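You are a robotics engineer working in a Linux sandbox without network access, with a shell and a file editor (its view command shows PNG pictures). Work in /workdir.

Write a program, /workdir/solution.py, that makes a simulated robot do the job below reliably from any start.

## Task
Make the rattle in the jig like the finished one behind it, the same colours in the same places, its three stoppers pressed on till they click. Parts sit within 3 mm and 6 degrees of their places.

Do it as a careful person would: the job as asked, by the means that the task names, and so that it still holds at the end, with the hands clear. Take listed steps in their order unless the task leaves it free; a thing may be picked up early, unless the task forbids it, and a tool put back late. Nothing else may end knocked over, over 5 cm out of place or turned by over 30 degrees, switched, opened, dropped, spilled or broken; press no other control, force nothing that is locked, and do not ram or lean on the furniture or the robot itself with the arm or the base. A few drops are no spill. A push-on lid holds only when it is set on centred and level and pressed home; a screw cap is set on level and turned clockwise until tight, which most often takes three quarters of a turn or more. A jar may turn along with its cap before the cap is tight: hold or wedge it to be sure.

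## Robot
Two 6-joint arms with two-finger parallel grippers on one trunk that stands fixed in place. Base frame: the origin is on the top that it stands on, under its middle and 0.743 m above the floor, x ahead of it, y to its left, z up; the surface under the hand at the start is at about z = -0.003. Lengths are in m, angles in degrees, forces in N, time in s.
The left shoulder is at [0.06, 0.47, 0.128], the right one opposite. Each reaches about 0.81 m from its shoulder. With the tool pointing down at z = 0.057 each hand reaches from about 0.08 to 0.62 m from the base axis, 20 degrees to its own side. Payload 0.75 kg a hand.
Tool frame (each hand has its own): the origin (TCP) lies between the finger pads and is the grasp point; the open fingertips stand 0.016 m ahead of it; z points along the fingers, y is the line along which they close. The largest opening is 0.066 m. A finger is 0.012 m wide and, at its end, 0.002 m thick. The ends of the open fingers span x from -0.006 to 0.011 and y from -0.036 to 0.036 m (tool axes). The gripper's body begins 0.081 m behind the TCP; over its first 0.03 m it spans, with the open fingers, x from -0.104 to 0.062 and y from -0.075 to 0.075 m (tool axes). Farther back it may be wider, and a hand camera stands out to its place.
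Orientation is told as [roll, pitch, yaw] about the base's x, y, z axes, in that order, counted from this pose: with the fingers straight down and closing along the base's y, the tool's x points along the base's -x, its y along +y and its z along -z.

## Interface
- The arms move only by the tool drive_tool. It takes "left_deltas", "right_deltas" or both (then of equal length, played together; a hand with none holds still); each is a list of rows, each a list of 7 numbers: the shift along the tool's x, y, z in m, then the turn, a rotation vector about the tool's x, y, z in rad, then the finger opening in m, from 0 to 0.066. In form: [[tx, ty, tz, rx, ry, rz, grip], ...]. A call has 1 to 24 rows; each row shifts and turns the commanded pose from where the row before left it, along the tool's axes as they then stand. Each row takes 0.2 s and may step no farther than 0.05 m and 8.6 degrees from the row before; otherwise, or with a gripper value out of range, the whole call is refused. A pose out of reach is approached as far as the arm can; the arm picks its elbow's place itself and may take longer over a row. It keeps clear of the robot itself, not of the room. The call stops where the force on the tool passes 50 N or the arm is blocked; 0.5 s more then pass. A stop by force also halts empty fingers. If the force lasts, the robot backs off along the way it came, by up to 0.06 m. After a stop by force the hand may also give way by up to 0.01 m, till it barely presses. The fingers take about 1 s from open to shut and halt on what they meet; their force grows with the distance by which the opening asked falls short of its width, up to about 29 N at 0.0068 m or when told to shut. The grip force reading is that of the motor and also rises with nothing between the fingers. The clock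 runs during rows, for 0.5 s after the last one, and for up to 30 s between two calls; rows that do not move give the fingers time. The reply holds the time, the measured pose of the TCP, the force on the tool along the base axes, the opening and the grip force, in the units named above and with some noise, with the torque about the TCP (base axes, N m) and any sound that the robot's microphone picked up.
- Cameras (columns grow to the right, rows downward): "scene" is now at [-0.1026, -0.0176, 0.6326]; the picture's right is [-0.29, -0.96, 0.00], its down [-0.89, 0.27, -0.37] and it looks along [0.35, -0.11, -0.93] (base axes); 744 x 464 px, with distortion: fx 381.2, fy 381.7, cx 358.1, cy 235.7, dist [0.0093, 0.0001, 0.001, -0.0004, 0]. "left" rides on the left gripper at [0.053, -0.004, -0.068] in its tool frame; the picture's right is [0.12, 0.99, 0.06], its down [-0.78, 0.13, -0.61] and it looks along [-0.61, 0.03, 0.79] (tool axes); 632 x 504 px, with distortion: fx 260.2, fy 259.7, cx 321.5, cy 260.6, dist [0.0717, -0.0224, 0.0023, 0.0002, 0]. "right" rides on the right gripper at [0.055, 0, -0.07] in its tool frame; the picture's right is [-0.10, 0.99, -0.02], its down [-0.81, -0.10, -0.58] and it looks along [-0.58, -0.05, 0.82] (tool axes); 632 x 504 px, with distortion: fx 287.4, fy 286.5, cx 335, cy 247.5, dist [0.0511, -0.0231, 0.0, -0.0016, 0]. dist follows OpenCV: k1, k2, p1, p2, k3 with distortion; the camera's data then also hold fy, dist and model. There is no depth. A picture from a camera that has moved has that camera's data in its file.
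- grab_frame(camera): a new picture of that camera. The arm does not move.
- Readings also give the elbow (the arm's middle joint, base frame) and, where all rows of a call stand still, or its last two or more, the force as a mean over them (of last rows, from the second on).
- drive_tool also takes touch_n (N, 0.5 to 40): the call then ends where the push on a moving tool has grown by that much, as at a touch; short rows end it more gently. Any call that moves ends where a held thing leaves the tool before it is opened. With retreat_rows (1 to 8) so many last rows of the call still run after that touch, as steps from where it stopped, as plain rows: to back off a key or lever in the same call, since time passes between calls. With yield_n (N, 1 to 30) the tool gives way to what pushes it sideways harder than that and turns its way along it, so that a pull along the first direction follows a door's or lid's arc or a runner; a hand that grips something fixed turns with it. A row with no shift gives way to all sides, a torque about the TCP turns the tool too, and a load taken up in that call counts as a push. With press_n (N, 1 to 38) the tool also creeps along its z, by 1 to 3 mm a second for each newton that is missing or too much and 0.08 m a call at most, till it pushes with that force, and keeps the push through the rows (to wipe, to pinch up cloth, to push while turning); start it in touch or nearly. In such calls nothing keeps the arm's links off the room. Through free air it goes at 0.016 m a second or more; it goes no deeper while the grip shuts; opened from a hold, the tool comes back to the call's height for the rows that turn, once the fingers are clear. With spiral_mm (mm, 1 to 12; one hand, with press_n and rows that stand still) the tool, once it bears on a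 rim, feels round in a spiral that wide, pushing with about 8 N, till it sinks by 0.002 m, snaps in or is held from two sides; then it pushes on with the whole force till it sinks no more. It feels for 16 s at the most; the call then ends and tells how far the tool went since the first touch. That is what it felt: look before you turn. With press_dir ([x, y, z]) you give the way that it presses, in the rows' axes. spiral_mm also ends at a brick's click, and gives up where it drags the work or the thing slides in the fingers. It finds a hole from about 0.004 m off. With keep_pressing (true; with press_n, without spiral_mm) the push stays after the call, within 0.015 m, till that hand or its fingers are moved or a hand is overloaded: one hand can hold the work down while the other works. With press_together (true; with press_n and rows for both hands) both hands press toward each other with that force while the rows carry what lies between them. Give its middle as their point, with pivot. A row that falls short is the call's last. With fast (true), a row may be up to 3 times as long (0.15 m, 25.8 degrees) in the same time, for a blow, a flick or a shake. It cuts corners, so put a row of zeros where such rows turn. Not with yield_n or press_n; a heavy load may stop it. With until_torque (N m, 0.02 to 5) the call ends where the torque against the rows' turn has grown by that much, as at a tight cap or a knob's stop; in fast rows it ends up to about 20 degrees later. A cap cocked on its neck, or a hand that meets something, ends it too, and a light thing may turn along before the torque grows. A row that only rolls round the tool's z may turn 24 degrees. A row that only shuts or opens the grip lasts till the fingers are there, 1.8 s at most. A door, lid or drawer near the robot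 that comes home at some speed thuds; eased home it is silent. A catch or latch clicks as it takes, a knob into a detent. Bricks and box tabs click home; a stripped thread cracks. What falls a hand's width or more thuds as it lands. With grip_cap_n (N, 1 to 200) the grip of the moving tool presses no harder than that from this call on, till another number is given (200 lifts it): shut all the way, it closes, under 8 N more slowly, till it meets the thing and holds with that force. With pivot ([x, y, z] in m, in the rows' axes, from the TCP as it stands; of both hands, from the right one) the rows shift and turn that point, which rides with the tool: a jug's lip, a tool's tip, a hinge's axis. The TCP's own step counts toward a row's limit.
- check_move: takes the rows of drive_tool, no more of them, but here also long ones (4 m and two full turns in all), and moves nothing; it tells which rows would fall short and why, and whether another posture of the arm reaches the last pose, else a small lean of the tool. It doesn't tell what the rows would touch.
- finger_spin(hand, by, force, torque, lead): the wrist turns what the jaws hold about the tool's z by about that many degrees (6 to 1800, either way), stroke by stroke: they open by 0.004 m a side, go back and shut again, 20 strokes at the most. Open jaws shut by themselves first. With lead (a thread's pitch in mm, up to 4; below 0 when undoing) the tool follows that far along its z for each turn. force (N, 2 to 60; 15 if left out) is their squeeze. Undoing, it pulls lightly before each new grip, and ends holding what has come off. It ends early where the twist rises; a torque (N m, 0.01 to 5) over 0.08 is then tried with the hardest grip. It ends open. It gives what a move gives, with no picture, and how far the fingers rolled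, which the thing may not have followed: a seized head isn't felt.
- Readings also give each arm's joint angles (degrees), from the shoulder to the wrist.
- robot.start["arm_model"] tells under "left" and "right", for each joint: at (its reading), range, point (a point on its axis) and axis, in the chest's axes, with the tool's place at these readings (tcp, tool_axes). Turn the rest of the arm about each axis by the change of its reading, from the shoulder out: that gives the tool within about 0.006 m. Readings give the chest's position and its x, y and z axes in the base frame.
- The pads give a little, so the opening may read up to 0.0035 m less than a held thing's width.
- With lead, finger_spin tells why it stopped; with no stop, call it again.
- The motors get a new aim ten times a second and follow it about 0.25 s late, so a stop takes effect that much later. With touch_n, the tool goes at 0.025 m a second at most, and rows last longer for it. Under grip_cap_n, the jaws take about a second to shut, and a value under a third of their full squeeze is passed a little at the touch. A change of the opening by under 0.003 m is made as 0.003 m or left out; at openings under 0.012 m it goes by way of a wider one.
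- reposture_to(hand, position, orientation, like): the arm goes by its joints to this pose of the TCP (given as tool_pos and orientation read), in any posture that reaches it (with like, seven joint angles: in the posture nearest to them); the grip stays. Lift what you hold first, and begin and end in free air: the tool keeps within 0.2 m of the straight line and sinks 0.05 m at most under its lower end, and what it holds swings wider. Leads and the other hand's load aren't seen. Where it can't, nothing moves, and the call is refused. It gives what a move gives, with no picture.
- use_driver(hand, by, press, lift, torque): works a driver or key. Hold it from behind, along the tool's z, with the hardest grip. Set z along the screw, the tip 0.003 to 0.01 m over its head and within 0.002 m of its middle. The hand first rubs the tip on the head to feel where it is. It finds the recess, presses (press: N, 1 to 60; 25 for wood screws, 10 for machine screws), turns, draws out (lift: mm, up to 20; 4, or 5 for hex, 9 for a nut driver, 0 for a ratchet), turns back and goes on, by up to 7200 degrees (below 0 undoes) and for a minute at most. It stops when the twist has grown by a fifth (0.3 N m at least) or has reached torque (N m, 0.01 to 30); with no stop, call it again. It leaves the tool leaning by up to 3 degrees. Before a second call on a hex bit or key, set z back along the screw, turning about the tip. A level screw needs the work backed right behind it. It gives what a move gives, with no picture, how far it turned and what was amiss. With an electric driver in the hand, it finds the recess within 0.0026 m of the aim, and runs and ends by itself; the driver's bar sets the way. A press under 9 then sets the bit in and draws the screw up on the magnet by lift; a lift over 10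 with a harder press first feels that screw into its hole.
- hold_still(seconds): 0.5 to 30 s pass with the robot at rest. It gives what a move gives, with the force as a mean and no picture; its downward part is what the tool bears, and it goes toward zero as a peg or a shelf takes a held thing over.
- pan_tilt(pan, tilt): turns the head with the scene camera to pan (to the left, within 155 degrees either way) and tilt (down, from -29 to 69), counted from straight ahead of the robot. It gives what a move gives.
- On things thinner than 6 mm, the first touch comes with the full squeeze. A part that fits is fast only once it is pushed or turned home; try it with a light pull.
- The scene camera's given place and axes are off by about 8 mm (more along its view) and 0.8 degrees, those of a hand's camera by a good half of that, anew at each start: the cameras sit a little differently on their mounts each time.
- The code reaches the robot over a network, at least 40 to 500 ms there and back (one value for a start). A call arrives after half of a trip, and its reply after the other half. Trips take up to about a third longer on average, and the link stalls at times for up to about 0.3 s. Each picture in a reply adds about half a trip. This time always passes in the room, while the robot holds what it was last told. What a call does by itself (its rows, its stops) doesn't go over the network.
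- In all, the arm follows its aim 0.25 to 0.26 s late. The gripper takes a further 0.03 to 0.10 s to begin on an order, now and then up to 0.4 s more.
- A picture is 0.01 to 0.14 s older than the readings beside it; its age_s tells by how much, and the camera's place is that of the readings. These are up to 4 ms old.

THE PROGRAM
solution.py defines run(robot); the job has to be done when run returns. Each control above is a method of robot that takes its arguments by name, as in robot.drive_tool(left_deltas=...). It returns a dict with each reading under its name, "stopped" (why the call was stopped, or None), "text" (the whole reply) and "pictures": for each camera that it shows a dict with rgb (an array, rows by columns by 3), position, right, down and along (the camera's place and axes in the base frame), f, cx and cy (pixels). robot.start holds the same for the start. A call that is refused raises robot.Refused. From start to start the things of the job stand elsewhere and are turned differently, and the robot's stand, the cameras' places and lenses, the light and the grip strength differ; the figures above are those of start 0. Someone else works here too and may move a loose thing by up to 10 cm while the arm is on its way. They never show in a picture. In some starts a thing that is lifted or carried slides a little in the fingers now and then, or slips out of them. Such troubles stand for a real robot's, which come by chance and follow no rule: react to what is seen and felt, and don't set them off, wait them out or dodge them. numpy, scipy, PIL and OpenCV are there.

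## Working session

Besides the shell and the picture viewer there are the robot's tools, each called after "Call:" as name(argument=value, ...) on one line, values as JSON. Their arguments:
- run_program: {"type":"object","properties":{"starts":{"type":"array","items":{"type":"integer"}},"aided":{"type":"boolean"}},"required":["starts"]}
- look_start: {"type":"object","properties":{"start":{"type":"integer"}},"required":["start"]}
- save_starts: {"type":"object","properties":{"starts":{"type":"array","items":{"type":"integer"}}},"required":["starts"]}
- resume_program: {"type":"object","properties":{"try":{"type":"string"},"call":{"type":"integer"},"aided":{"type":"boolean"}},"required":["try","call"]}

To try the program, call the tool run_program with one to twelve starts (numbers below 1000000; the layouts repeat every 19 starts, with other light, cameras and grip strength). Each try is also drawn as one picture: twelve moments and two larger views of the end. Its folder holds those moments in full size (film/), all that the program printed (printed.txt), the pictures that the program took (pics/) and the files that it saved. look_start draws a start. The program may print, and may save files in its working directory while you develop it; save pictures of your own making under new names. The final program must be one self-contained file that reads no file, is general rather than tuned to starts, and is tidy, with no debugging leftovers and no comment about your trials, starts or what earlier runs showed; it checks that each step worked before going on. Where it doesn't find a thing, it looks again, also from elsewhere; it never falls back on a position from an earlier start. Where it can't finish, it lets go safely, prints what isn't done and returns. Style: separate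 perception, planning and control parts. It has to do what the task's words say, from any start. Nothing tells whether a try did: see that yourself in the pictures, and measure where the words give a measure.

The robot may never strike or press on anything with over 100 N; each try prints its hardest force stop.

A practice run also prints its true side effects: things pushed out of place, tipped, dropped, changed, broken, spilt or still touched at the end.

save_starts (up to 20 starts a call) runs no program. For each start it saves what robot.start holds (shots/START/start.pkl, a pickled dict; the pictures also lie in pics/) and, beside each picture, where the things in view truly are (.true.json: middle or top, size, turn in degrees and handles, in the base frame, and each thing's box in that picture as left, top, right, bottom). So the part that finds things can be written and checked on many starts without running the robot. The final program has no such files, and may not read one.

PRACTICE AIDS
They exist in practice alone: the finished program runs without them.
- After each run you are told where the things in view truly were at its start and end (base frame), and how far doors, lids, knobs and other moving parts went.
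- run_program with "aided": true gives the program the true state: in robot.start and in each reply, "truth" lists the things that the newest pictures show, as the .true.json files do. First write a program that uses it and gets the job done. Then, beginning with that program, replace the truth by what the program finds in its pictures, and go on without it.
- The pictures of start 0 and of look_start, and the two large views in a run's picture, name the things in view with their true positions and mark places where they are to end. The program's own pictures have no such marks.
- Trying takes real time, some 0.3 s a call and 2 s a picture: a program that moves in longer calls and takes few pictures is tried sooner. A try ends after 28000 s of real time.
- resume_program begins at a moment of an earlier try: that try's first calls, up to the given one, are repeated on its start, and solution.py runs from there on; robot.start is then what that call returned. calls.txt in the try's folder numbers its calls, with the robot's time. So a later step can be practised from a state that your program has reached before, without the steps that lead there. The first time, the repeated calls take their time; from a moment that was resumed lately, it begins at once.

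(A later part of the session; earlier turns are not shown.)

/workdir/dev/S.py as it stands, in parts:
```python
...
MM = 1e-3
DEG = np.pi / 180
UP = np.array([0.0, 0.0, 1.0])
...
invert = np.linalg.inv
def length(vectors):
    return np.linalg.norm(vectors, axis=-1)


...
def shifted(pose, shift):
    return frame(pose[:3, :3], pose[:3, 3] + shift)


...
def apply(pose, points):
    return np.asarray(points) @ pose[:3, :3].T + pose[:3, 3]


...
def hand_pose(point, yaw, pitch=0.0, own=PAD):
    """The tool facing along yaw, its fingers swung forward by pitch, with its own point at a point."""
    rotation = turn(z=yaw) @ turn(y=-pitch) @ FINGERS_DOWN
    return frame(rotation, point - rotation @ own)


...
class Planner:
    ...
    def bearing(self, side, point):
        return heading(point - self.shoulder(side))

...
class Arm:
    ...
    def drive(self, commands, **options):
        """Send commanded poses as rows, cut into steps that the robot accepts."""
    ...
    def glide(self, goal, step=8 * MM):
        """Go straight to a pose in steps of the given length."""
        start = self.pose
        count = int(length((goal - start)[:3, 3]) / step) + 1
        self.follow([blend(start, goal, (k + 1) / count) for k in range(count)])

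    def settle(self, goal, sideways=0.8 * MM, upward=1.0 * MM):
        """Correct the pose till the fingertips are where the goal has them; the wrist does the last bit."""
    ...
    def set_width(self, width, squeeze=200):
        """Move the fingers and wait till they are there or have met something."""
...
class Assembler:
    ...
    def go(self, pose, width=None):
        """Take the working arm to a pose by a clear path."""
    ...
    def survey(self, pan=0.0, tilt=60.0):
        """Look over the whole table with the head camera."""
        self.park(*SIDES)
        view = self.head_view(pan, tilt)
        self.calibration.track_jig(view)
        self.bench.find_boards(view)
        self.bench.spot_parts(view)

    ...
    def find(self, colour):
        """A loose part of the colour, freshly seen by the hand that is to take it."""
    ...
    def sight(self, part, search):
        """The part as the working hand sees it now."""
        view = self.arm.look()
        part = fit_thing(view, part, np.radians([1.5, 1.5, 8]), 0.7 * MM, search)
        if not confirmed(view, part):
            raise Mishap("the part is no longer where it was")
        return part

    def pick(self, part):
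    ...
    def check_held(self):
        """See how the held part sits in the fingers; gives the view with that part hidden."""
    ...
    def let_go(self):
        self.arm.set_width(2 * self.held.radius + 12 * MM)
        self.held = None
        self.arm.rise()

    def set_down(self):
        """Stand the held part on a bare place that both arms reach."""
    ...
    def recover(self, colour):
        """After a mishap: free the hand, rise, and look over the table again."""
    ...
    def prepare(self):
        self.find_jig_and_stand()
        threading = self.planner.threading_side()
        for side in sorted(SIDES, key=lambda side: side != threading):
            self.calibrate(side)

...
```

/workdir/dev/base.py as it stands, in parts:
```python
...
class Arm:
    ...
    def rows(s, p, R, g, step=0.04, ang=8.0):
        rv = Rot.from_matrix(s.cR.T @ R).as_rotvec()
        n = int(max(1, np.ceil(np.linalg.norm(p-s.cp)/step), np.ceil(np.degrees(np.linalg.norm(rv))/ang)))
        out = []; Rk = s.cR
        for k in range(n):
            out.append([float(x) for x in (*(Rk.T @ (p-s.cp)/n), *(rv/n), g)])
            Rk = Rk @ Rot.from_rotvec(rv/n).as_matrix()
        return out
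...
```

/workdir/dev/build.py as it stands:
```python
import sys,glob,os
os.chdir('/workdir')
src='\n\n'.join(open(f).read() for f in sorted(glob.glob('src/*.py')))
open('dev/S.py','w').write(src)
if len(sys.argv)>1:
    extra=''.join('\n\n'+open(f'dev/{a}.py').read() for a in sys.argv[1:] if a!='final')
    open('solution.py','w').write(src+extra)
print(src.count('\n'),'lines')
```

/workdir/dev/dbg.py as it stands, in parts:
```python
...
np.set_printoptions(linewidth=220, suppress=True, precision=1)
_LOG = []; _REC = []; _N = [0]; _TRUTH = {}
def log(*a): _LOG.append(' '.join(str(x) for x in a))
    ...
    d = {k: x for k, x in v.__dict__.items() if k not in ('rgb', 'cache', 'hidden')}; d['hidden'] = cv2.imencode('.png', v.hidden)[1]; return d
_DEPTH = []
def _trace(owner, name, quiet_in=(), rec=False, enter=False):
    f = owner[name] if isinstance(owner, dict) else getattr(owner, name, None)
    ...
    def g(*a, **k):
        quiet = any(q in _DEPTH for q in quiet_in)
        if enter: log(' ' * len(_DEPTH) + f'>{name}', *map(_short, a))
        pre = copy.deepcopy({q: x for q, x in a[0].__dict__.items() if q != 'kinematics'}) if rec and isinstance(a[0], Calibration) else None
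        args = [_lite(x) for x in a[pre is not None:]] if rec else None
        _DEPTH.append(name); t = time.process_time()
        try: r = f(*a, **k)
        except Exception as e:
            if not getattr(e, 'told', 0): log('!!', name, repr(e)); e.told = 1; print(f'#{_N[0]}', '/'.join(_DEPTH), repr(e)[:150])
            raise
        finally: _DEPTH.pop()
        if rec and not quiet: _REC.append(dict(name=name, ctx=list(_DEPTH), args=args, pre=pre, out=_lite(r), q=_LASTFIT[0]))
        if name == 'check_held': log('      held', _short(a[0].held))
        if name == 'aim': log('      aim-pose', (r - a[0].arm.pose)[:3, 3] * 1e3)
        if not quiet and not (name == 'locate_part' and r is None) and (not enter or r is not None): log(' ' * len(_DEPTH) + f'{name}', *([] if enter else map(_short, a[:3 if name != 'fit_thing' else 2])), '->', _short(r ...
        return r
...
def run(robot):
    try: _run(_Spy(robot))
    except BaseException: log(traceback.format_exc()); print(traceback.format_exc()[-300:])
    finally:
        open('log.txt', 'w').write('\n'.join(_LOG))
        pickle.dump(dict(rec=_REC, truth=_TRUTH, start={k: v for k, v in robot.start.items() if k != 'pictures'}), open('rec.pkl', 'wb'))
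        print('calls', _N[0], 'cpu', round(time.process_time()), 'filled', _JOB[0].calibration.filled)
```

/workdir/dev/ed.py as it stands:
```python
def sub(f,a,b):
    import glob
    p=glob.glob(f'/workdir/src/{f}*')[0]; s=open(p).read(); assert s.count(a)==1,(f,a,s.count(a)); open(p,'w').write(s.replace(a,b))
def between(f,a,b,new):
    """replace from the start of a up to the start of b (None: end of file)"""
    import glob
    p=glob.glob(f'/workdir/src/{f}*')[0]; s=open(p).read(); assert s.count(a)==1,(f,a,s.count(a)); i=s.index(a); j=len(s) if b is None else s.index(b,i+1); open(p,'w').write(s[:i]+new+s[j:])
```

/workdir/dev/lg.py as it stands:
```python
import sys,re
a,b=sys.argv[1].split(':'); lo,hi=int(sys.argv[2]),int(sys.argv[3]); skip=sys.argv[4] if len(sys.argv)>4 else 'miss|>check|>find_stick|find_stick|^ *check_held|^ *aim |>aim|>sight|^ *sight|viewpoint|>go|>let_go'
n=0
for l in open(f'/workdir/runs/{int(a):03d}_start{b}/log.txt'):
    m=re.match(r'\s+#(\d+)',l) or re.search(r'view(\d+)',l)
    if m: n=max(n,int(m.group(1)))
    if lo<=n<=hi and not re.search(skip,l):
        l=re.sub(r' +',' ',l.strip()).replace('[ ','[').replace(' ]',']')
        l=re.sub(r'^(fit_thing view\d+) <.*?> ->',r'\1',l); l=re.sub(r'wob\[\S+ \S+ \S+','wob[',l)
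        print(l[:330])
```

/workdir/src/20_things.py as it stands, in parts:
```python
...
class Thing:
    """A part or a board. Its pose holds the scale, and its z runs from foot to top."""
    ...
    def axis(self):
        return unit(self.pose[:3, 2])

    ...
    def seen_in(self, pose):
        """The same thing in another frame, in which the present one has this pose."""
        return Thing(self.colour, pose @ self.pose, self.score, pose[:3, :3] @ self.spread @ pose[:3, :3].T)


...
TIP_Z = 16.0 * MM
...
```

Call:
run_program(starts=[14,1,10,6,13,0], aided=true)

```text
start 14: the program ran to its end; ended at 441 s after 231 calls; force stops 0; side effects: none; picture: runs/013_start14/film.png
truly, at the start (base frame, m): red bottle top middle [0.344, 0.183, 0.023], turned 79.0 degrees; white bead middle [0.297, -0.365, 0.018], turned -53.0 degrees; yellow bottle top middle [0.345, 0.31, 0.023], turned 98.0 degrees; green bottle top middle [0.276, 0.185, 0.023], turned 76.0 degrees; black bead middle [0.354, -0.471, 0.006], turned 63.0 degrees; red bottle top middle [0.278, 0.249, 0.023], turned -86.0 degrees; yellow bottle top middle [0.278, 0.313, 0.023], turned -101.0 degrees; blue bead middle [0.402, -0.347, 0.006], turned 8.0 degrees; green bottle top middle [0.342, 0.248, 0.023], turned -68.0 degrees; stopper middle [0.259, -0.255, 0.006], turned -21.0 degrees; stopper middle [0.265, -0.336, 0.018], turned 34.0 degrees; stopper middle [0.293, -0.434, 0.018], turned -53.0 degrees; finished rattle middle [0.516, -0.059, 0.107], turned -86.0 degrees; bottle top board middle [0.31, 0.248, 0.011], turned -91.0 degrees; rattle stick middle [0.286, -0.074, 0.036], turned -86.0 degrees; bead board middle [0.247, -0.366, 0.007], turned -76.0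 degrees
truly, at the end (base frame, m): red bottle top middle [0.344, 0.183, 0.023], turned 79.0 degrees; white bead middle [0.297, -0.365, 0.018], turned -53.0 degrees; yellow bottle top middle [0.345, 0.31, 0.023], turned 98.0 degrees; green bottle top middle [0.276, 0.185, 0.023], turned 76.0 degrees; black bead middle [0.354, -0.471, 0.006], turned 63.0 degrees; red bottle top middle [0.172, -0.017, 0.001], turned -106.0 degrees; yellow bottle top middle [0.278, 0.313, 0.023], turned -101.0 degrees; blue bead middle [0.402, -0.347, 0.006], turned 8.0 degrees; green bottle top middle [0.342, 0.248, 0.023], turned -68.0 degrees; stopper middle [0.259, -0.255, 0.006], turned -21.0 degrees; stopper middle [0.265, -0.336, 0.018], turned 34.0 degrees; stopper middle [0.293, -0.434, 0.018], turned -53.0 degrees; bead board middle [0.247, -0.366, 0.007], turned -76.0 degrees; bottle top board middle [0.31, 0.248, 0.011], turned -91.0 degrees; rattle stick middle [0.286, -0.074, 0.036], turned -86.0 degrees
#73 mount/pick Mishap('the right arm was stopped: stopped in row 4 (right hand): the held thing left the tool; the commanded pose is now the measured one')
#90 mount/pick Mishap('the right arm was stopped: stopped in row 4 (right hand): the held thing left the tool; the commanded pose is now the measured one')
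#107 mount/pick Mishap('the right arm was stopped: stopped in row 4 (right hand): the held thing left the tool; the commanded pose is now the measured one')
#129 mount/pick Mishap('the right arm was stopped: stopped in row 4 (right hand): the held thing left the tool; the commanded pose is now the measured one')
#146 mount/pick Mishap('the right arm was stopped: stopped in row 4 (right hand): the held thing left the tool; the commanded pose is now the measured one')
#164 mount/pick Mishap('the right arm was stopped: stopped in row 4 (right hand): the held thing left the tool; the commanded pose is now the measured one')
#182 mount/pick Mishap('the right arm was stopped: stopped in row 4 (right hand): the held thing left the tool; the commanded pose is now the measured one')
#204 mount/pick Mishap('the right arm was stopped: stopped in row 4 (right hand): the held thing left the tool; the commanded pose is now the measured one')
#226 mount/pick Mishap('the right arm was stopped: stopped in row 4 (right hand): the held thing left the tool; the commanded pose is now the measured one')
#231 mount GiveUp('the red bottle top could not be put on pin 1')
^^^^^^^^^^^^^^^^^
  File "solution.py", line 1587, in g
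    try: r = f(*a, **k)
             ~^^^^^^^^^
  File "solution.py", line 1501, in mount
    raise GiveUp(f"the {colour} {SHAPES[colour].name} could not be put on pin {pin + 1}")
<run_path>.GiveUp: the red bottle top could not be put on pin 1

calls 231 cpu 37 filled [0, 0, 0]

start 1: the program ran to its end; ended at 469 s after 281 calls; force stops 1, the hardest at 55 N; side effects: rattle is still touched; picture: runs/013_start1/film.png
truly, at the start (base frame, m): red bottle top middle [0.156, 0.203, 0.019], turned 99.0 degrees; white bead middle [0.22, -0.282, 0.003], turned -26.0 degrees; yellow bottle top middle [0.224, 0.255, 0.019], turned -94.0 degrees; green bottle top middle [0.212, 0.134, 0.019], turned 96.0 degrees; black bead middle [0.286, -0.151, 0.003], turned -165.0 degrees; red bottle top middle [0.149, 0.141, 0.019], turned -99.0 degrees; yellow bottle top middle [0.16, 0.262, 0.019], turned 83.0 degrees; blue bead middle [0.385, -0.374, 0.003], turned 17.0 degrees; green bottle top middle [0.219, 0.197, 0.019], turned 89.0 degrees; stopper middle [0.328, -0.301, 0.014], turned 105.0 degrees; stopper middle [0.373, -0.452, 0.003], turned 50.0 degrees; stopper middle [0.214, -0.551, 0.003], turned -74.0 degrees; finished rattle middle [0.439, -0.118, 0.104], turned -94.0 degrees; rattle stick middle [0.209, -0.104, 0.031], turned -94.0 degrees; bottle top board middle [0.187, 0.199, 0.007], turned -96.0 degrees; bead board middle [0.311, -0.358, 0.004], turned -84.0 degrees
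truly, at the end (base frame, m): red bottle top middle [0.211, -0.084, 0.019], turned -16.0 degrees; white bead middle [0.222, -0.287, 0.06], turned -28.0 degrees; yellow bottle top middle [0.203, -0.211, 0.019], turned 141.0 degrees; green bottle top middle [0.206, -0.147, 0.019], turned -25.0 degrees; black bead middle [0.286, -0.151, 0.003], turned -165.0 degrees; red bottle top middle [0.148, 0.142, 0.019], turned -100.0 degrees; yellow bottle top middle [0.161, 0.263, 0.019], turned 83.0 degrees; blue bead middle [0.385, -0.374, 0.003], turned 17.0 degrees; green bottle top middle [0.219, 0.198, 0.019], turned 89.0 degrees; stopper middle [0.328, -0.301, 0.014], turned 105.0 degrees; stopper middle [0.373, -0.452, 0.003], turned 50.0 degrees; stopper middle [0.214, -0.551, 0.003], turned -74.0 degrees; bead board middle [0.311, -0.358, 0.004], turned -84.0 degrees; rattle stick middle [0.209, -0.104, 0.031], turned -93.0 degrees; finished rattle middle [0.439, -0.118, 0.104], turned -94.0 degrees; bottle top board middle [0.187, 0.2, 0.007], turned -96.0 degrees
#71 mount/pick Mishap('the right arm was stopped: stopped in row 1 (right hand): the force on the tool passed its limit at 55 N (the readings are from after the stop
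#91 mount/pick/check_held Mishap('the part does not sit in the fingers')
#247 mount/pick/sight Mishap('the part is no longer where it was')
#280 mount/set_down Mishap('there is no room to set the part down')
#281 mount/recover/set_down Mishap('there is no room to set the part down')
0, in recover
    self.set_down()
    ~~~~~~~~~~~~~^^
  File "solution.py", line 1587, in g
    try: r = f(*a, **k)
             ~^^^^^^^^^
  File "solution.py", line 1426, in set_down
    raise Mishap("there is no room to set the part down")
<run_path>.Mishap: there is no room to set the part down

calls 281 cpu 41 filled [1, 1, 1]

start 10: the program ran to its end; ended at 1018 s after 516 calls; force stops 0; side effects: none; picture: runs/013_start10/film.png
truly, at the start (base frame, m): red bottle top middle [0.212, -0.282, 0.023], turned 112.0 degrees; white bead middle [0.318, 0.336, 0.018], turned -141.0 degrees; yellow bottle top middle [0.187, -0.227, 0.023], turned -75.0 degrees; green bottle top middle [0.292, -0.311, 0.023], turned -52.0 degrees; black bead middle [0.241, 0.243, 0.007], turned -146.0 degrees; red bottle top middle [0.269, -0.256, 0.023], turned 108.0 degrees; yellow bottle top middle [0.246, -0.201, 0.023], turned 122.0 degrees; blue bead middle [0.285, 0.159, 0.007], turned -105.0 degrees; green bottle top middle [0.235, -0.336, 0.023], turned 104.0 degrees; stopper middle [0.315, 0.298, 0.018], turned -57.0 degrees; stopper middle [0.345, 0.316, 0.018], turned 77.0 degrees; stopper middle [0.359, 0.449, 0.007], turned -51.0 degrees; finished rattle middle [0.112, 0.024, 0.108], turned 91.0 degrees; rattle stick middle [0.342, 0.027, 0.034], turned 91.0 degrees; bottle top board middle [0.241, -0.269, 0.011], turned 114.0 degrees; bead board middle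 [0.366, 0.345, 0.008], turned 82.0 degrees
truly, at the end (base frame, m): red bottle top middle [0.342, 0.009, 0.023], turned -22.0 degrees; white bead middle [0.343, 0.008, 0.034], turned 50.0 degrees; yellow bottle top middle [0.341, 0.134, 0.023], turned 167.0 degrees; green bottle top middle [0.292, -0.311, 0.023], turned -52.0 degrees; black bead middle [0.342, 0.07, 0.034], turned 95.0 degrees; red bottle top middle [0.269, -0.257, 0.023], turned 108.0 degrees; yellow bottle top middle [0.179, 0.022, 0.002], turned 162.0 degrees; blue bead middle [0.341, 0.133, 0.034], turned 78.0 degrees; green bottle top middle [0.343, 0.071, 0.023], turned 73.0 degrees; stopper middle [0.315, 0.298, 0.018], turned -57.0 degrees; stopper middle [0.345, 0.316, 0.018], turned 77.0 degrees; stopper middle [0.359, 0.449, 0.007], turned -51.0 degrees; bead board middle [0.366, 0.345, 0.008], turned 82.0 degrees; bottle top board middle [0.24, -0.269, 0.011], turned 114.0 degrees
#73 mount/pick/check_held Mishap('the part does not sit in the fingers')
#93 mount/pick/check_held Mishap('the part does not sit in the fingers')
#111 mount/pick/check_held Mishap('the part does not sit in the fingers')
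#129 mount/pick/check_held Mishap('the part does not sit in the fingers')
#412 mount/pick/sight Mishap('the part is no longer where it was')
#516 mount/find GiveUp('no yellow bottle top was found')
f.pick(self.find(colour))
              ~~~~~~~~~^^^^^^^^
  File "solution.py", line 1587, in g
    try: r = f(*a, **k)
             ~^^^^^^^^^
  File "solution.py", line 1368, in find
    raise GiveUp(f"no {colour} {SHAPES[colour].name} was found")
<run_path>.GiveUp: no yellow bottle top was found

calls 516 cpu 137 filled [2, 2, 2]

start 6: the program ran to its end; ended at 223 s after 126 calls; force stops 0; side effects: none; picture: runs/013_start6/film.png
truly, at the start (base frame, m): red bottle top middle [0.372, 0.114, 0.022], turned -145.0 degrees; white bead middle [0.131, -0.196, 0.006], turned 153.0 degrees; yellow bottle top middle [0.423, 0.076, 0.022], turned 45.0 degrees; green bottle top middle [0.499, 0.172, 0.022], turned -141.0 degrees; black bead middle [-0.061, -0.111, 0.006], turned 134.0 degrees; red bottle top middle [0.448, 0.21, 0.022], turned 68.0 degrees; yellow bottle top middle [0.463, 0.124, 0.022], turned -115.0 degrees; blue bead middle [0.16, -0.115, 0.006], turned -174.0 degrees; green bottle top middle [0.411, 0.163, 0.022], turned 49.0 degrees; stopper middle [0.028, -0.206, 0.017], turned 61.0 degrees; stopper middle [-0.004, -0.25, 0.017], turned -67.0 degrees; stopper middle [-0.043, -0.315, 0.017], turned -123.0 degrees; finished rattle middle [0.354, -0.146, 0.106], turned -131.0 degrees; bottle top board middle [0.437, 0.143, 0.011], turned -128.0 degrees; rattle stick middle [0.18, 0.005, 0.034], turned -131.0 degrees; bead board middle [-0.018, -0.264, 0.007], turned -109.0 degrees
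truly, at the end (base frame, m): red bottle top middle [0.372, 0.114, 0.022], turned -145.0 degrees; white bead middle [0.131, -0.196, 0.006], turned 153.0 degrees; yellow bottle top middle [0.423, 0.076, 0.022], turned 45.0 degrees; green bottle top middle [0.498, 0.172, 0.022], turned -141.0 degrees; black bead middle [-0.061, -0.111, 0.006], turned 134.0 degrees; red bottle top middle [0.297, 0.0, 0.001], turned -22.0 degrees; yellow bottle top middle [0.463, 0.124, 0.022], turned -115.0 degrees; blue bead middle [0.16, -0.115, 0.006], turned -174.0 degrees; green bottle top middle [0.411, 0.163, 0.022], turned 49.0 degrees; stopper middle [0.028, -0.206, 0.017], turned 61.0 degrees; stopper middle [-0.004, -0.25, 0.017], turned -67.0 degrees; bead board middle [-0.018, -0.264, 0.007], turned -109.0 degrees; bottle top board middle [0.437, 0.143, 0.011], turned -128.0 degrees; rattle stick middle [0.18, 0.005, 0.034], turned -131.0 degrees
#59 mount/find/inspect/go Mishap('the right arm has no clear way')
#67 mount/find/inspect/go Mishap('the right arm has no clear way')
#76 mount/find/inspect/go Mishap('the right arm has no clear way')
#85 mount/find/inspect/go Mishap('the right arm has no clear way')
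#94 mount/find/inspect/go Mishap('the right arm has no clear way')
#103 mount/find/inspect/go Mishap('the right arm has no clear way')
#112 mount/find/inspect/go Mishap('the right arm has no clear way')
#124 mount/find/inspect/go Mishap('the right arm has no clear way')
#126 mount/recover/survey/go Mishap('the right arm has no clear way')
self.planner.parking(side))
    ~~~~~~~^^^^^^^^^^^^^^^^^^^^^^^^^^^^
  File "solution.py", line 1587, in g
    try: r = f(*a, **k)
             ~^^^^^^^^^
  File "solution.py", line 1261, in go
    raise Mishap(f"the {arm.side} arm has no clear way")
<run_path>.Mishap: the right arm has no clear way

calls 126 cpu 27 filled [0, 0, 0]

start 13: the program ran to its end; ended at 1154 s after 715 calls; force stops 0; side effects: none; picture: runs/013_start13/film.png
truly, at the start (base frame, m): red bottle top middle [0.371, 0.331, 0.022], turned -63.0 degrees; white bead middle [0.285, -0.323, 0.005], turned 42.0 degrees; yellow bottle top middle [0.358, 0.394, 0.022], turned 99.0 degrees; green bottle top middle [0.292, 0.38, 0.022], turned 103.0 degrees; black bead middle [0.178, -0.301, 0.005], turned 133.0 degrees; red bottle top middle [0.307, 0.318, 0.022], turned -64.0 degrees; yellow bottle top middle [0.385, 0.271, 0.022], turned -69.0 degrees; blue bead middle [0.235, -0.129, 0.015], turned 1.0 degrees; green bottle top middle [0.32, 0.253, 0.022], turned 98.0 degrees; stopper middle [0.348, -0.232, 0.017], turned -13.0 degrees; stopper middle [0.362, -0.288, 0.017], turned -85.0 degrees; stopper middle [0.379, -0.33, 0.017], turned 122.0 degrees; bead board middle [0.36, -0.296, 0.006], turned -75.0 degrees; bottle top board middle [0.339, 0.324, 0.01], turned -77.0 degrees; finished rattle middle [0.491, 0.039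, 0.105], turned -86.0 degrees; rattle stick middle [0.261, 0.022, 0.034], turned -86.0 degrees
truly, at the end (base frame, m): red bottle top middle [0.37, 0.332, 0.022], turned -64.0 degrees; white bead middle [0.26, 0.042, 0.034], turned -49.0 degrees; yellow bottle top middle [0.151, -0.003, 0.0], turned 39.0 degrees; green bottle top middle [0.292, 0.382, 0.022], turned 102.0 degrees; black bead middle [0.266, -0.025, 0.034], turned 89.0 degrees; red bottle top middle [0.26, 0.043, 0.022], turned -110.0 degrees; yellow bottle top middle [0.271, -0.091, 0.022], turned 116.0 degrees; blue bead middle [0.271, -0.091, 0.034], turned -42.0 degrees; green bottle top middle [0.264, -0.025, 0.022], turned -5.0 degrees; stopper middle [0.348, -0.232, 0.017], turned -13.0 degrees; stopper middle [0.362, -0.288, 0.017], turned -85.0 degrees; stopper middle [0.379, -0.33, 0.017], turned 122.0 degrees; bottle top board middle [0.339, 0.326, 0.01], turned -77.0 degrees; bead board middle [0.36, -0.296, 0.006], turned -75.0 degrees
#72 mount/pick/check_held Mishap('the part does not sit in the fingers')
#94 mount/pick/check_held Mishap('the part does not sit in the fingers')
#112 mount/pick/check_held Mishap('the part does not sit in the fingers')
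#129 mount/pick/check_held Mishap('the part does not sit in the fingers')
#147 mount/pick/check_held Mishap('the part does not sit in the fingers')
#173 mount/thread/go Mishap('the right arm has no clear way')
#291 mount/pick/check_held Mishap('the part does not sit in the fingers')
#308 mount/pick/check_held Mishap('the part does not sit in the fingers')
#327 mount/pick/check_held Mishap('the part does not sit in the fingers')
#345 mount/pick/check_held Mishap('the part does not sit in the fingers')
#362 mount/pick/check_held Mishap('the part does not sit in the fingers')
#387 mount/pick/check_held Mishap('the part does not sit in the fingers')
#404 mount/pick/check_held Mishap('the part does not sit in the fingers')
#554 mount/pick/check_held Mishap('the part does not sit in the fingers')
#577 mount/pick/check_held Mishap('the part does not sit in the fingers')
#595 mount/thread/go Mishap('the right arm has no clear way')
#612 mount/pick/check_held Mishap('the part does not sit in the fingers')
#630 mount/pick/check_held Mishap('the part does not sit in the fingers')
#654 mount/thread/go Mishap('the right arm has no clear way')
#671 mount/pick/check_held Mishap('the part does not sit in the fingers')
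#689 mount/thread/go Mishap('the right arm has no clear way')
#709 mount/pick/check_held Mishap('the part does not sit in the fingers')
#715 mount GiveUp('the yellow bottle top could not be put on pin 1')
^^^^^^^^^^^^^^
  File "solution.py", line 1587, in g
    try: r = f(*a, **k)
             ~^^^^^^^^^
  File "solution.py", line 1501, in mount
    raise GiveUp(f"the {colour} {SHAPES[colour].name} could not be put on pin {pin + 1}")
<run_path>.GiveUp: the yellow bottle top could not be put on pin 1

calls 715 cpu 109 filled [2, 2, 2]

start 0: the program ran to its end; ended at 467 s after 226 calls; force stops 0; side effects: none; picture: runs/013_start0/film.png
truly, at the start (base frame, m): red bottle top middle [0.127, 0.276, 0.021], turned 94.0 degrees; white bead middle [0.169, -0.35, 0.005], turned 107.0 degrees; yellow bottle top middle [0.142, 0.214, 0.021], turned -76.0 degrees; green bottle top middle [0.063, 0.257, 0.021], turned -68.0 degrees; black bead middle [0.358, -0.095, 0.005], turned -108.0 degrees; red bottle top middle [0.08, 0.199, 0.021], turned 112.0 degrees; yellow bottle top middle [0.095, 0.137, 0.021], turned 109.0 degrees; blue bead middle [0.318, -0.485, 0.005], turned -47.0 degrees; green bottle top middle [0.158, 0.154, 0.021], turned 89.0 degrees; stopper middle [0.295, -0.258, 0.017], turned -97.0 degrees; stopper middle [0.259, -0.337, 0.017], turned -16.0 degrees; stopper middle [0.268, -0.42, 0.017], turned 8.0 degrees; bead board middle [0.267, -0.344, 0.006], turned -79.0 degrees; bottle top board middle [0.112, 0.205, 0.01], turned -75.0 degrees; finished rattle middle [0.462, -0.057, 0.105], turned -86.0 degrees
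truly, at the end (base frame, m): red bottle top middle [0.102, -0.064, 0.0], turned 106.0 degrees; white bead middle [0.169, -0.35, 0.005], turned 107.0 degrees; yellow bottle top middle [0.142, 0.215, 0.021], turned -75.0 degrees; green bottle top middle [0.063, 0.258, 0.021], turned -68.0 degrees; black bead middle [0.358, -0.095, 0.005], turned -108.0 degrees; red bottle top middle [0.08, 0.199, 0.021], turned 112.0 degrees; yellow bottle top middle [0.095, 0.138, 0.021], turned 109.0 degrees; blue bead middle [0.318, -0.485, 0.005], turned -47.0 degrees; green bottle top middle [0.158, 0.155, 0.021], turned 89.0 degrees; stopper middle [0.295, -0.258, 0.017], turned -97.0 degrees; stopper middle [0.259, -0.337, 0.017], turned -16.0 degrees; stopper middle [0.268, -0.42, 0.017], turned 8.0 degrees; bead board middle [0.267, -0.344, 0.006], turned -79.0 degrees; bottle top board middle [0.112, 0.206, 0.01], turned -75.0 degrees; rattle stick middle [0.232, -0.073, 0.034], turned -86.0 degrees
#70 mount/pick Mishap('the right arm was stopped: stopped in row 4 (right hand): the held thing left the tool; the commanded pose is now the measured one')
#89 mount/pick Mishap('the right arm was stopped: stopped in row 4 (right hand): the held thing left the tool; the commanded pose is now the measured one')
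#109 mount/pick/check_held Mishap('the part does not sit in the fingers')
#128 mount/pick Mishap('the right arm was stopped: stopped in row 4 (right hand): the held thing left the tool; the commanded pose is now the measured one')
#147 mount/pick/go Mishap('the right arm has no clear way')
#172 mount/pick Mishap('the right arm was stopped: stopped in row 4 (right hand): the held thing left the tool; the commanded pose is now the measured one')
#190 mount/pick Mishap('the right arm was stopped: stopped in row 4 (right hand): the held thing left the tool; the commanded pose is now the measured one')
#200 mount/pick/go Mishap('the right arm has no clear way')
#221 mount/pick Mishap('the right arm was stopped: stopped in row 4 (right hand): the held thing left the tool; the commanded pose is now the measured one')
#226 mount GiveUp('the red bottle top could not be put on pin 1')
^^^^^^^^^^^^^^^^^
  File "solution.py", line 1587, in g
    try: r = f(*a, **k)
             ~^^^^^^^^^
  File "solution.py", line 1501, in mount
    raise GiveUp(f"the {colour} {SHAPES[colour].name} could not be put on pin {pin + 1}")
<run_path>.GiveUp: the red bottle top could not be put on pin 1

calls 226 cpu 66 filled [0, 0, 0]
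```

```bash
cd /workdir
sed -i "s/print(f'#{_N\[0\]}', '\/'.join(_DEPTH), repr(e)\[:150\])/_ERR.append(f'{_N[0]}{name}')/; s/^_LOG = \[\];/_ERR = []; _LOG = [];/; s/print(traceback.format_exc()\[-300:\])/print(traceback.format_exc()[-90:])/; s/'filled', _JOB\[0\].calibration.filled)/'filled', _JOB[0].calibration.filled, *_ERR[:12])/" dev/dbg.py; python3 dev/lg.py 13:13 62 73; echo; python3 dev/lg.py 13:14 66 73; echo;  python3 dev/lg.py 13:1 66 71 | grep '^#'; echo; python3 dev/lg.py 10:13 70 77 | grep '^#'
```

```text
#62 t117 r n10 [209.1 20.7 64.8] [-4.1, 2.0, 79.8] F [-3.6, -10.7, 0.6] w66.0>66.1/0.1
locate_part view61 red [156.8 1.9 13.] -> <red [165.8 4. 1.6] ax[0.7 0.6 57.3] q1.00> 128/128 sw0.29 0.0s
fit_thing view63 <red [163.9 4.7 2.8] ax[0.2 1.5 57.3] q0.99> 127/128 sw0.32 0.0s
inspect -> <red [163.9 4.7 2.8] ax[0.2 1.5 57.3] q2.99> 2.1s
find -> <red [163.9 4.7 2.8] ax[0.2 1.5 57.3] q2.99> 2.1s
>pick <red [163.9 4.7 2.8] ax[0.2 1.5 57.3] q2.99>
grasp right <red [163.9 4.7 2.8] ax[0.2 1.5 57.3] q2.99> -> <grasp [164.6 7.4 14.3]y75t[0. 0.] w46 c1.1> 0.0s
#64 t121 r n5 [167.6 6.7 28.7] [-3.8, 1.3, 77.6] F [1.1, 3.5, 5.4] w45.7>45.9/0.1
fit_thing view65 <red [165. 4.4 2.3] ax[0.7 1.7 57.3] q0.97> 124/128 sw0.12 0.0s
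#66 t122 r n1 [167.4 2.9 18.5] [-3.8, 1.3, 77.7] F [0.1, 3.0, 4.9] w45.7>45.9/0.1
#67 t124 r n4 [167. 2.4 10.5] [-3.7, 1.4, 77.8] F [0.5, 0.4, 16.6] w45.7>45.9/0.1
fit_thing view68 <red [165.1 5. 2.4] ax[0.5 1.6 57.3] q0.97> 124/128 sw-0.01 0.0s
#69 t130 r n3 [166.5 2.6 10.5] [-3.7, 1.3, 77.7] F [0.0, -4.7, 12.9] w24.7>41.2/9.4 {'grip_cap_n': 12}
#70 t131 r n3 [166.5 2.6 10.5] [-3.7, 1.3, 77.7] F [-0.4, -4.1, 13.4] w24.7>40.6/9.4 {'grip_cap_n': 12}
#71 t132 r n4 [166.3 1.7 30.2] [-3.8, 2.1, 77.4] F [-0.7, 0.2, -8.8] w24.7>24.9/0.0
fit_thing view72 <red [163.8 -0.9 20.9] ax[-2.2 -11.3 56.1] q0.28> 29/103 sw-0.02 0.0s
!! check_held Mishap('the part does not sit in the fingers')
>recover red
#73 t134 r n3 [166.6 2.7 33.1] [-3.7, 1.8, 77.4] F [3.0, 12.4, -3.9] w42.8>42.8/0.1 {'grip_cap_n': 200}

#66 t133 r n1 [171.4 -3.1 22.2] [1.6, 1.0, 76.4] F [-1.2, -2.8, 3.6] w45.6>46.1/0.0
#67 t134 r n1 [172.6 -1.5 23.8] [1.4, 0.8, 76.5] F [-4.8, -16.5, -0.6] w45.6>46.1/0.0
#68 t135 r n1 [172.3 -1.3 24.] [1.6, 0.8, 76.5] F [-1.6, -8.1, 1.7] w45.6>46.1/0.3
#69 t137 r n4 [171.3 -2.5 15.8] [1.7, 1.0, 76.4] F [-2.3, -6.0, 11.2] w45.6>46.1/0.1
fit_thing view70 <red [170. 1.5 0.8] ax[0.3 0.8 57.3] q0.96> 123/128 sw0.07 0.0s
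#71 t140 r n3 [173.5 -3.2 15.8] [1.6, 0.9, 76.1] F [0.8, -1.9, 9.1] w24.6>30.2/11.2 {'grip_cap_n': 12}
#72 t141 r n3 [173.5 -3.2 15.8] [1.6, 0.9, 76.1] F [1.6, -2.5, 9.1] w24.6>30.2/10.5 {'grip_cap_n': 12}
#73 t143 r n4 [170.6 -3.2 38.7] [1.8, 1.3, 76.4] F [1.2, 2.2, 1.8] w24.6>23.8/0.1 stopped in row 4 (right hand): the held thing left the tool; the commanded pose is now the measured one
!! pick Mishap('the right arm was stopped: stopped in row 4 (right hand): the held thing left the tool; the commanded pose is now the measured one')
>recover red

#66 t128 r n4 [125.6 5.8 11.7] [0.7, 11.9, 29.2] F [1.0, -0.2, 16.0] w43.8>44.7/2.2
#67 t129 r n1 [125.5 5.8 11.7] [0.8, 11.8, 29.2] F [1.3, -4.7, 21.7] w43.8>44.7/3.1
#68 t130 r n1 [125.4 6. 11.7] [0.8, 11.8, 29.2] F [1.6, -2.6, 27.3] w43.8>45.2/3.9
#69 t130 r n1 [125.5 6.1 11.8] [1.0, 11.8, 29.1] F [0.3, -3.4, 35.5] w43.8>45.5/5.4
#70 t131 r n1 [125.4 6.3 11.7] [1.1, 11.8, 29.0] F [0.3, -4.3, 46.0] w43.8>46.0/6.7
#71 t132 r n1 [125.8 5.7 11.9] [1.0, 11.9, 28.9] F [0.9, 2.7, 5.1] w43.8>44.5/1.6 stopped in row 1 (right hand): the force on the tool passed its limit at 55 N (the readings are from after the stop); the commanded pose is now the measured one {'stops so far': '1, the hardest at 55 N'}

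#71 t127 r n3 [160.5 4.9 10.6] [-4.1, 1.8, 80.8] F [-0.4, -4.6, 14.3] w41.7>41.7/0.1
#72 t133 r n3 [156.7 5.5 10.3] [-3.6, 1.7, 80.8] F [-1.7, -3.1, 15.4] w0.0>33.6/9.6 {'grip_cap_n': 12}
#73 t135 r n4 [157.4 5.4 15.2] [-3.9, 2.2, 80.6] F [-0.6, -1.6, -8.3] w0.0>31.9/9.8
#75 t140 r n24 [157.4 5.4 15.2] [-3.9, 2.2, 80.4] F [0.1, 1.6, -7.2] w0.0>31.9/9.3
#76 t146 r n24 [157.5 5.4 15.2] [-3.9, 2.2, 80.4] F [-0.1, 2.5, -7.1] w0.0>31.9/9.7
```

```bash
cd /workdir && python3 - <<'E'
s=open('dev/dbg.py').read()
s=s.replace("""        if enter: log(""","""        if enter and name in ('mount', 'pick', 'thread', 'set_down', 'press_home', 'recover', 'find', 'pass_on', 'finish', 'turn_over'): _snap(a[0], name, a[1:])
        if enter: log(""")
s=s.replace("_DEPTH = []\n","""_DEPTH = []; _SNAP = []
def _plain(x):
    if isinstance(x, Thing): return ('THING', x.colour, x.pose.copy(), x.score, x.spread.copy())
    if isinstance(x, (list, tuple)): return type(x)(map(_plain, x))
    return copy.deepcopy(x)
def _unplain(x):
    if isinstance(x, tuple) and len(x) == 5 and isinstance(x[0], str) and x[0] == 'THING': return Thing(*x[1:])
    if isinstance(x, (list, tuple)): return type(x)(map(_unplain, x))
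    return x
def _objs(j): return [j, j.calibration, j.bench, j.arms['left'], j.arms['right']]
def _snap(j, name, args):
    skip = ('robot', 'calibration', 'bench', 'planner', 'arms', 'arm', 'kinematics')
    _SNAP.append(dict(n=_N[0], name=name, args=_plain(args), side=j.arm.side, state=[{k: _plain(v) for k, v in o.__dict__.items() if k not in skip} for o in _objs(j)]))
def _restore(j, snap):
    for o, d in zip(_objs(j), snap['state']): o.__dict__.update({k: _unplain(v) for k, v in d.items()})
    j.arm = j.arms[snap['side']]; _N[0] = snap['n']
    args = list(_unplain(snap['args']))
    return [min(j.bench.parts, key=lambda p: length(p.centre - a.centre)) if isinstance(a, Thing) else a for a in args]
""")
s=s.replace("dict(rec=_REC,","dict(rec=_REC, snap=_SNAP,")
open('dev/dbg.py','w').write(s)
E
cat > dev/exp3.py <<'E'
def _assemble(self):
    self.prepare(); self.survey()
    self.pick(self.find('red')); out = [f'pedestal {self.arm.opening*1e3:.1f}']; self.set_down()
    cal = self.calibration
    for k, (force, down, pitch, yaw, after) in enumerate([(200, 3, 0, 0, 200), (200, 12, 0, 0, 200), (200, 12, 0, 0, 4), (200, 12, 0, 12, 200), (200, 12, 0, -12, 200), (4, 0.5, 0, 0, 4),
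            (200, 6, 25, 0, 200), (200, 6, -25, 0, 200), (200, 6, 10, 0, 200), (200, 6, -10, 0, 200), (200, 6, 25, 0, 6), (200, 6, -25, 0, 6)]):
      try:
        part = self.find('red'); arm = self.arm
        y = self.planner.bearing(arm.side, part.centre) + yaw * DEG
        pose = hand_pose(part.centre - UP * part.half, y, pitch * DEG, np.array([(2.7 + 3.5 * np.sign(pitch)) * MM, 0, TIP_Z]))
        self.go(shifted(pose, UP * .014), 2 * part.radius + .01); arm.settle(shifted(pose, UP * .007), 1.2 * MM, 1.5 * MM)
        near = self.sight(part, 8 * MM)
        pose = shifted(pose, near.centre - part.centre)
        arm.glide(shifted(pose, -UP * down * MM), 3 * MM); a = apply(invert(arm.pose), near.centre) * 1e3; F = arm.reply[arm.side + '_ft_force'][2]; tilt = arm.pose[2, :2] * 57.3
        arm.set_width(0.02, force); w = arm.opening
        if after != force: arm.set_width(0.02, after)
        self.held = near.seen_in(invert(arm.pose)); self.held.pose[1, 3] = 0
        tag = f'{force} {down} p{pitch} y{yaw} {after} at{a} F{F} t{tilt} w {w*1e3:.1f}'
        try:
            arm.glide(shifted(arm.pose, UP * (0.012 + down * MM)), 3 * MM)
            self.check_held(); h1 = self.held.centre * 1e3; w1 = arm.opening
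            arm.drive([arm.command] * 24); arm.drive([arm.command] * 24)
            self.check_held()
            out.append(f'{tag} {w1*1e3:.1f} {arm.opening*1e3:.1f} {h1} {self.held.centre*1e3} ax{self.held.axis[:2]*57.3}')
            arm.glide(shifted(pose, UP * 2 * MM))
        except Mishap as e:
            out.append(f'{tag} LOST #{_N[0]}')
        self.let_go()
      except Mishap as e: out.append(str(e)); self.recover('red')
      open('out.txt', 'w').write(f's {cal.scale:.3f}\n' + '\n'.join(out) + '\n')
Assembler.assemble = _assemble
E
python3 dev/build.py dbg exp3; python3 dev/lg.py 13:0 0 226 | grep "grip_cap_n': 12" | cut -c1-130 | head -20;  python3 dev/lg.py 13:14 0 226 | grep "grip_cap_n': 12" | awk 'NR%2==0' | cut -c1-130 | head -20
```

```text
1536 lines
#49 t101 l n3 [136.1 279.7 27.8] [1.6, 2.6, -67.2] F [-0.2, -0.1, 8.4] w23.9>31.3/11.4 {'grip_cap_n': 12}
#50 t102 l n3 [136.1 279.6 27.8] [1.6, 2.6, -67.2] F [-0.4, 0.1, 8.4] w23.9>31.3/10.9 {'grip_cap_n': 12}
#68 t137 r n3 [119.6 3.3 19.8] [6.0, -0.5, 86.4] F [-0.1, -5.9, 9.3] w23.9>30.8/11.2 {'grip_cap_n': 12}
#69 t138 r n3 [119.6 3.3 19.8] [6.0, -0.5, 86.4] F [0.4, -5.6, 8.9] w23.9>30.5/10.8 {'grip_cap_n': 12}
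#87 t175 r n3 [118.4 1.5 19.8] [6.0, 0.0, 86.1] F [-1.1, -5.9, 9.1] w23.9>30.0/10.0 {'grip_cap_n': 12}
#88 t176 r n3 [118.4 1.5 19.8] [6.0, 0.0, 86.1] F [-1.1, -6.8, 10.7] w23.9>30.0/10.4 {'grip_cap_n': 12}
#106 t213 r n3 [118.4 1.5 19.9] [6.0, -0.5, 86.0] F [0.2, 4.1, 8.6] w23.9>29.7/10.2 {'grip_cap_n': 12}
#107 t214 r n3 [118.4 1.5 19.9] [6.0, -0.5, 86.0] F [0.5, 4.1, 10.0] w23.9>29.7/9.7 {'grip_cap_n': 12}
#126 t250 r n3 [118.6 2.8 19.8] [6.0, -0.5, 86.2] F [-1.6, -8.6, 7.0] w23.9>30.0/10.4 {'grip_cap_n': 12}
#127 t252 r n3 [118.6 2.8 19.8] [6.0, -0.5, 86.2] F [-2.0, -8.6, 7.8] w23.9>30.0/10.4 {'grip_cap_n': 12}
#170 t346 r n3 [104.4 -70.8 18.8] [-3.2, 5.0, -34.6] F [0.7, 2.3, 9.0] w23.9>31.1/11.6 {'grip_cap_n': 12}
#171 t348 r n3 [104.4 -70.9 18.8] [-3.2, 5.0, -34.6] F [1.9, 1.7, 10.3] w23.9>31.1/11.5 {'grip_cap_n': 12}
#188 t384 r n3 [103.6 -65.2 18.6] [5.4, 2.1, 62.8] F [0.6, 5.2, 19.0] w23.9>30.0/10.6 {'grip_cap_n': 12}
#189 t386 r n3 [103.7 -65.2 18.6] [5.4, 2.1, 62.8] F [-0.2, 4.9, 18.5] w23.9>30.0/11.1 {'grip_cap_n': 12}
#219 t454 r n3 [104.3 -67.2 18.7] [5.2, 2.2, 62.9] F [0.1, -4.8, 12.4] w23.9>30.0/10.9 {'grip_cap_n': 12}
#220 t455 r n3 [104.3 -67.2 18.7] [5.2, 2.2, 62.9] F [0.0, -5.5, 12.7] w23.9>30.0/11.2 {'grip_cap_n': 12}
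#50 t101 l n3 [281.9 250.3 30.6] [0.0, 1.0, -42.8] F [-0.3, 0.3, 4.5] w24.6>30.2/11.3 {'grip_cap_n': 12}
#72 t141 r n3 [173.5 -3.2 15.8] [1.6, 0.9, 76.1] F [1.6, -2.5, 9.1] w24.6>30.2/10.5 {'grip_cap_n': 12}
#89 t175 r n3 [171. -1.8 16.] [1.5, 0.7, 76.3] F [0.6, -2.0, 10.3] w24.6>30.4/10.6 {'grip_cap_n': 12}
#106 t210 r n3 [170.4 -3. 15.9] [1.5, 0.5, 76.5] F [1.3, 2.1, 13.6] w24.6>30.2/10.7 {'grip_cap_n': 12}
#128 t249 r n3 [172.3 -6. 16.2] [1.6, 0.6, 76.2] F [-0.1, -0.8, 7.5] w24.6>30.2/10.3 {'grip_cap_n': 12}
#145 t283 r n3 [173.8 -10.1 15.6] [1.5, 0.3, 76.1] F [1.9, 3.0, 13.4] w24.6>30.4/10.3 {'grip_cap_n': 12}
#163 t318 r n3 [173.4 -12.6 15.7] [1.6, 0.7, 76.4] F [-0.9, -3.2, 12.2] w24.6>30.4/9.8 {'grip_cap_n': 12}
#181 t353 r n3 [172.5 -12.1 15.8] [1.5, 0.6, 76.2] F [1.5, 2.2, 12.0] w24.6>30.4/10.2 {'grip_cap_n': 12}
#203 t391 r n3 [173.8 -17. 15.9] [1.5, 0.9, 75.9] F [-0.4, -4.3, 12.0] w24.6>30.7/10.2 {'grip_cap_n': 12}
#225 t429 r n3 [173.8 -16.3 15.9] [1.1, 1.0, 76.1] F [-2.3, -3.0, 7.2] w24.6>30.2/10.6 {'grip_cap_n': 12}
```

Call:
run_program(starts=[14], aided=true)

```text
start 14: the program ran to its end; ended at 433 s after 236 calls; force stops 1, the hardest at 50 N; side effects: none; picture: runs/014_start14/film.png
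truly, at the start (base frame, m): red bottle top middle [0.344, 0.183, 0.023], turned 79.0 degrees; white bead middle [0.297, -0.365, 0.018], turned -53.0 degrees; yellow bottle top middle [0.345, 0.31, 0.023], turned 98.0 degrees; green bottle top middle [0.276, 0.185, 0.023], turned 76.0 degrees; black bead middle [0.354, -0.471, 0.006], turned 63.0 degrees; red bottle top middle [0.278, 0.249, 0.023], turned -86.0 degrees; yellow bottle top middle [0.278, 0.313, 0.023], turned -101.0 degrees; blue bead middle [0.402, -0.347, 0.006], turned 8.0 degrees; green bottle top middle [0.342, 0.248, 0.023], turned -68.0 degrees; stopper middle [0.259, -0.255, 0.006], turned -21.0 degrees; stopper middle [0.265, -0.336, 0.018], turned 34.0 degrees; stopper middle [0.293, -0.434, 0.018], turned -53.0 degrees; finished rattle middle [0.516, -0.059, 0.107], turned -86.0 degrees; bottle top board middle [0.31, 0.248, 0.011], turned -91.0 degrees; rattle stick middle [0.286, -0.074, 0.036], turned -86.0 degrees; bead board middle [0.247, -0.366, 0.007], turned -76.0 degrees
truly, at the end (base frame, m): red bottle top middle [0.177, 0.046, 0.001], turned 171.0 degrees; white bead middle [0.297, -0.365, 0.018], turned -53.0 degrees; yellow bottle top middle [0.345, 0.31, 0.023], turned 98.0 degrees; green bottle top middle [0.276, 0.185, 0.023], turned 76.0 degrees; black bead middle [0.354, -0.471, 0.006], turned 63.0 degrees; red bottle top middle [0.278, 0.249, 0.023], turned -86.0 degrees; yellow bottle top middle [0.278, 0.313, 0.023], turned -101.0 degrees; blue bead middle [0.402, -0.347, 0.006], turned 8.0 degrees; green bottle top middle [0.342, 0.248, 0.023], turned -68.0 degrees; stopper middle [0.259, -0.255, 0.006], turned -21.0 degrees; stopper middle [0.265, -0.336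, 0.018], turned 34.0 degrees; stopper middle [0.293, -0.434, 0.018], turned -53.0 degrees; bead board middle [0.247, -0.366, 0.007], turned -76.0 degrees; bottle top board middle [0.31, 0.247, 0.011], turned -91.0 degrees; rattle stick middle [0.286, -0.074, 0.036], turned -86.0 degrees
calls 236 cpu 36 filled [0, 0, 0] 142check_held 155check_held 165go 231go
```

```bash
cd /workdir && cat runs/014_start14/out.txt
```

```text
s 1.026
pedestal 31.0
200 3 p0 y0 200 at[ 4.3  0.6 13.3] F11.6 t[-0.5 -0.1] w 28.1 LOST #67
200 12 p0 y0 200 at[ 2.  -0.6 13.4] F24.4 t[0.1 0.1] w 28.7 LOST #82
200 12 p0 y0 4 at[ 1.8 -1.  13.6] F26.2 t[0.2 0.1] w 28.1 30.7 30.7 [ 4.6 -0.1 12.9] [ 4.3 -0.1 13.3] ax[-2.8 -0. ]
200 12 p0 y12 200 at[ 3.4  1.1 13.2] F22.8 t[-0.5  0. ] w 29.6 LOST #115
200 12 p0 y-12 200 at[ 2.  -1.3 13.4] F25.3 t[-0.2  0.1] w 29.3 LOST #128
4 0.5 p0 y0 4 at[ 2.4  0.3 13.6] F9.2 t[ 0.1 -0.1] w 31.9 LOST #142
200 6 p25 y0 200 at[ 4.4 -0.2 14. ] F21.6 t[-24.5   0. ] w 20.6 LOST #155
the right arm has no clear way
200 6 p10 y0 200 at[ 5.3  0.4 13.9] F16.2 t[-9.9  0.1] w 28.4 27.0 27.0 [ 7.4 -0.1 16.3] [ 7.  -0.1 17.1] ax[-11.8   0. ]
200 6 p-10 y0 200 at[-1.6 -1.2 14.2] F9.4 t[10.3  0.1] w 28.1 27.3 27.3 [ 0.  -0.1 16.6] [-0.1 -0.1 16.8] ax[ 4.1 -0.2]
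200 6 p25 y0 6 at[ 5.8  0.9 14. ] F17.9 t[-24.4  -0.2] w 27.3 LOST #225
the right arm has no clear way
```

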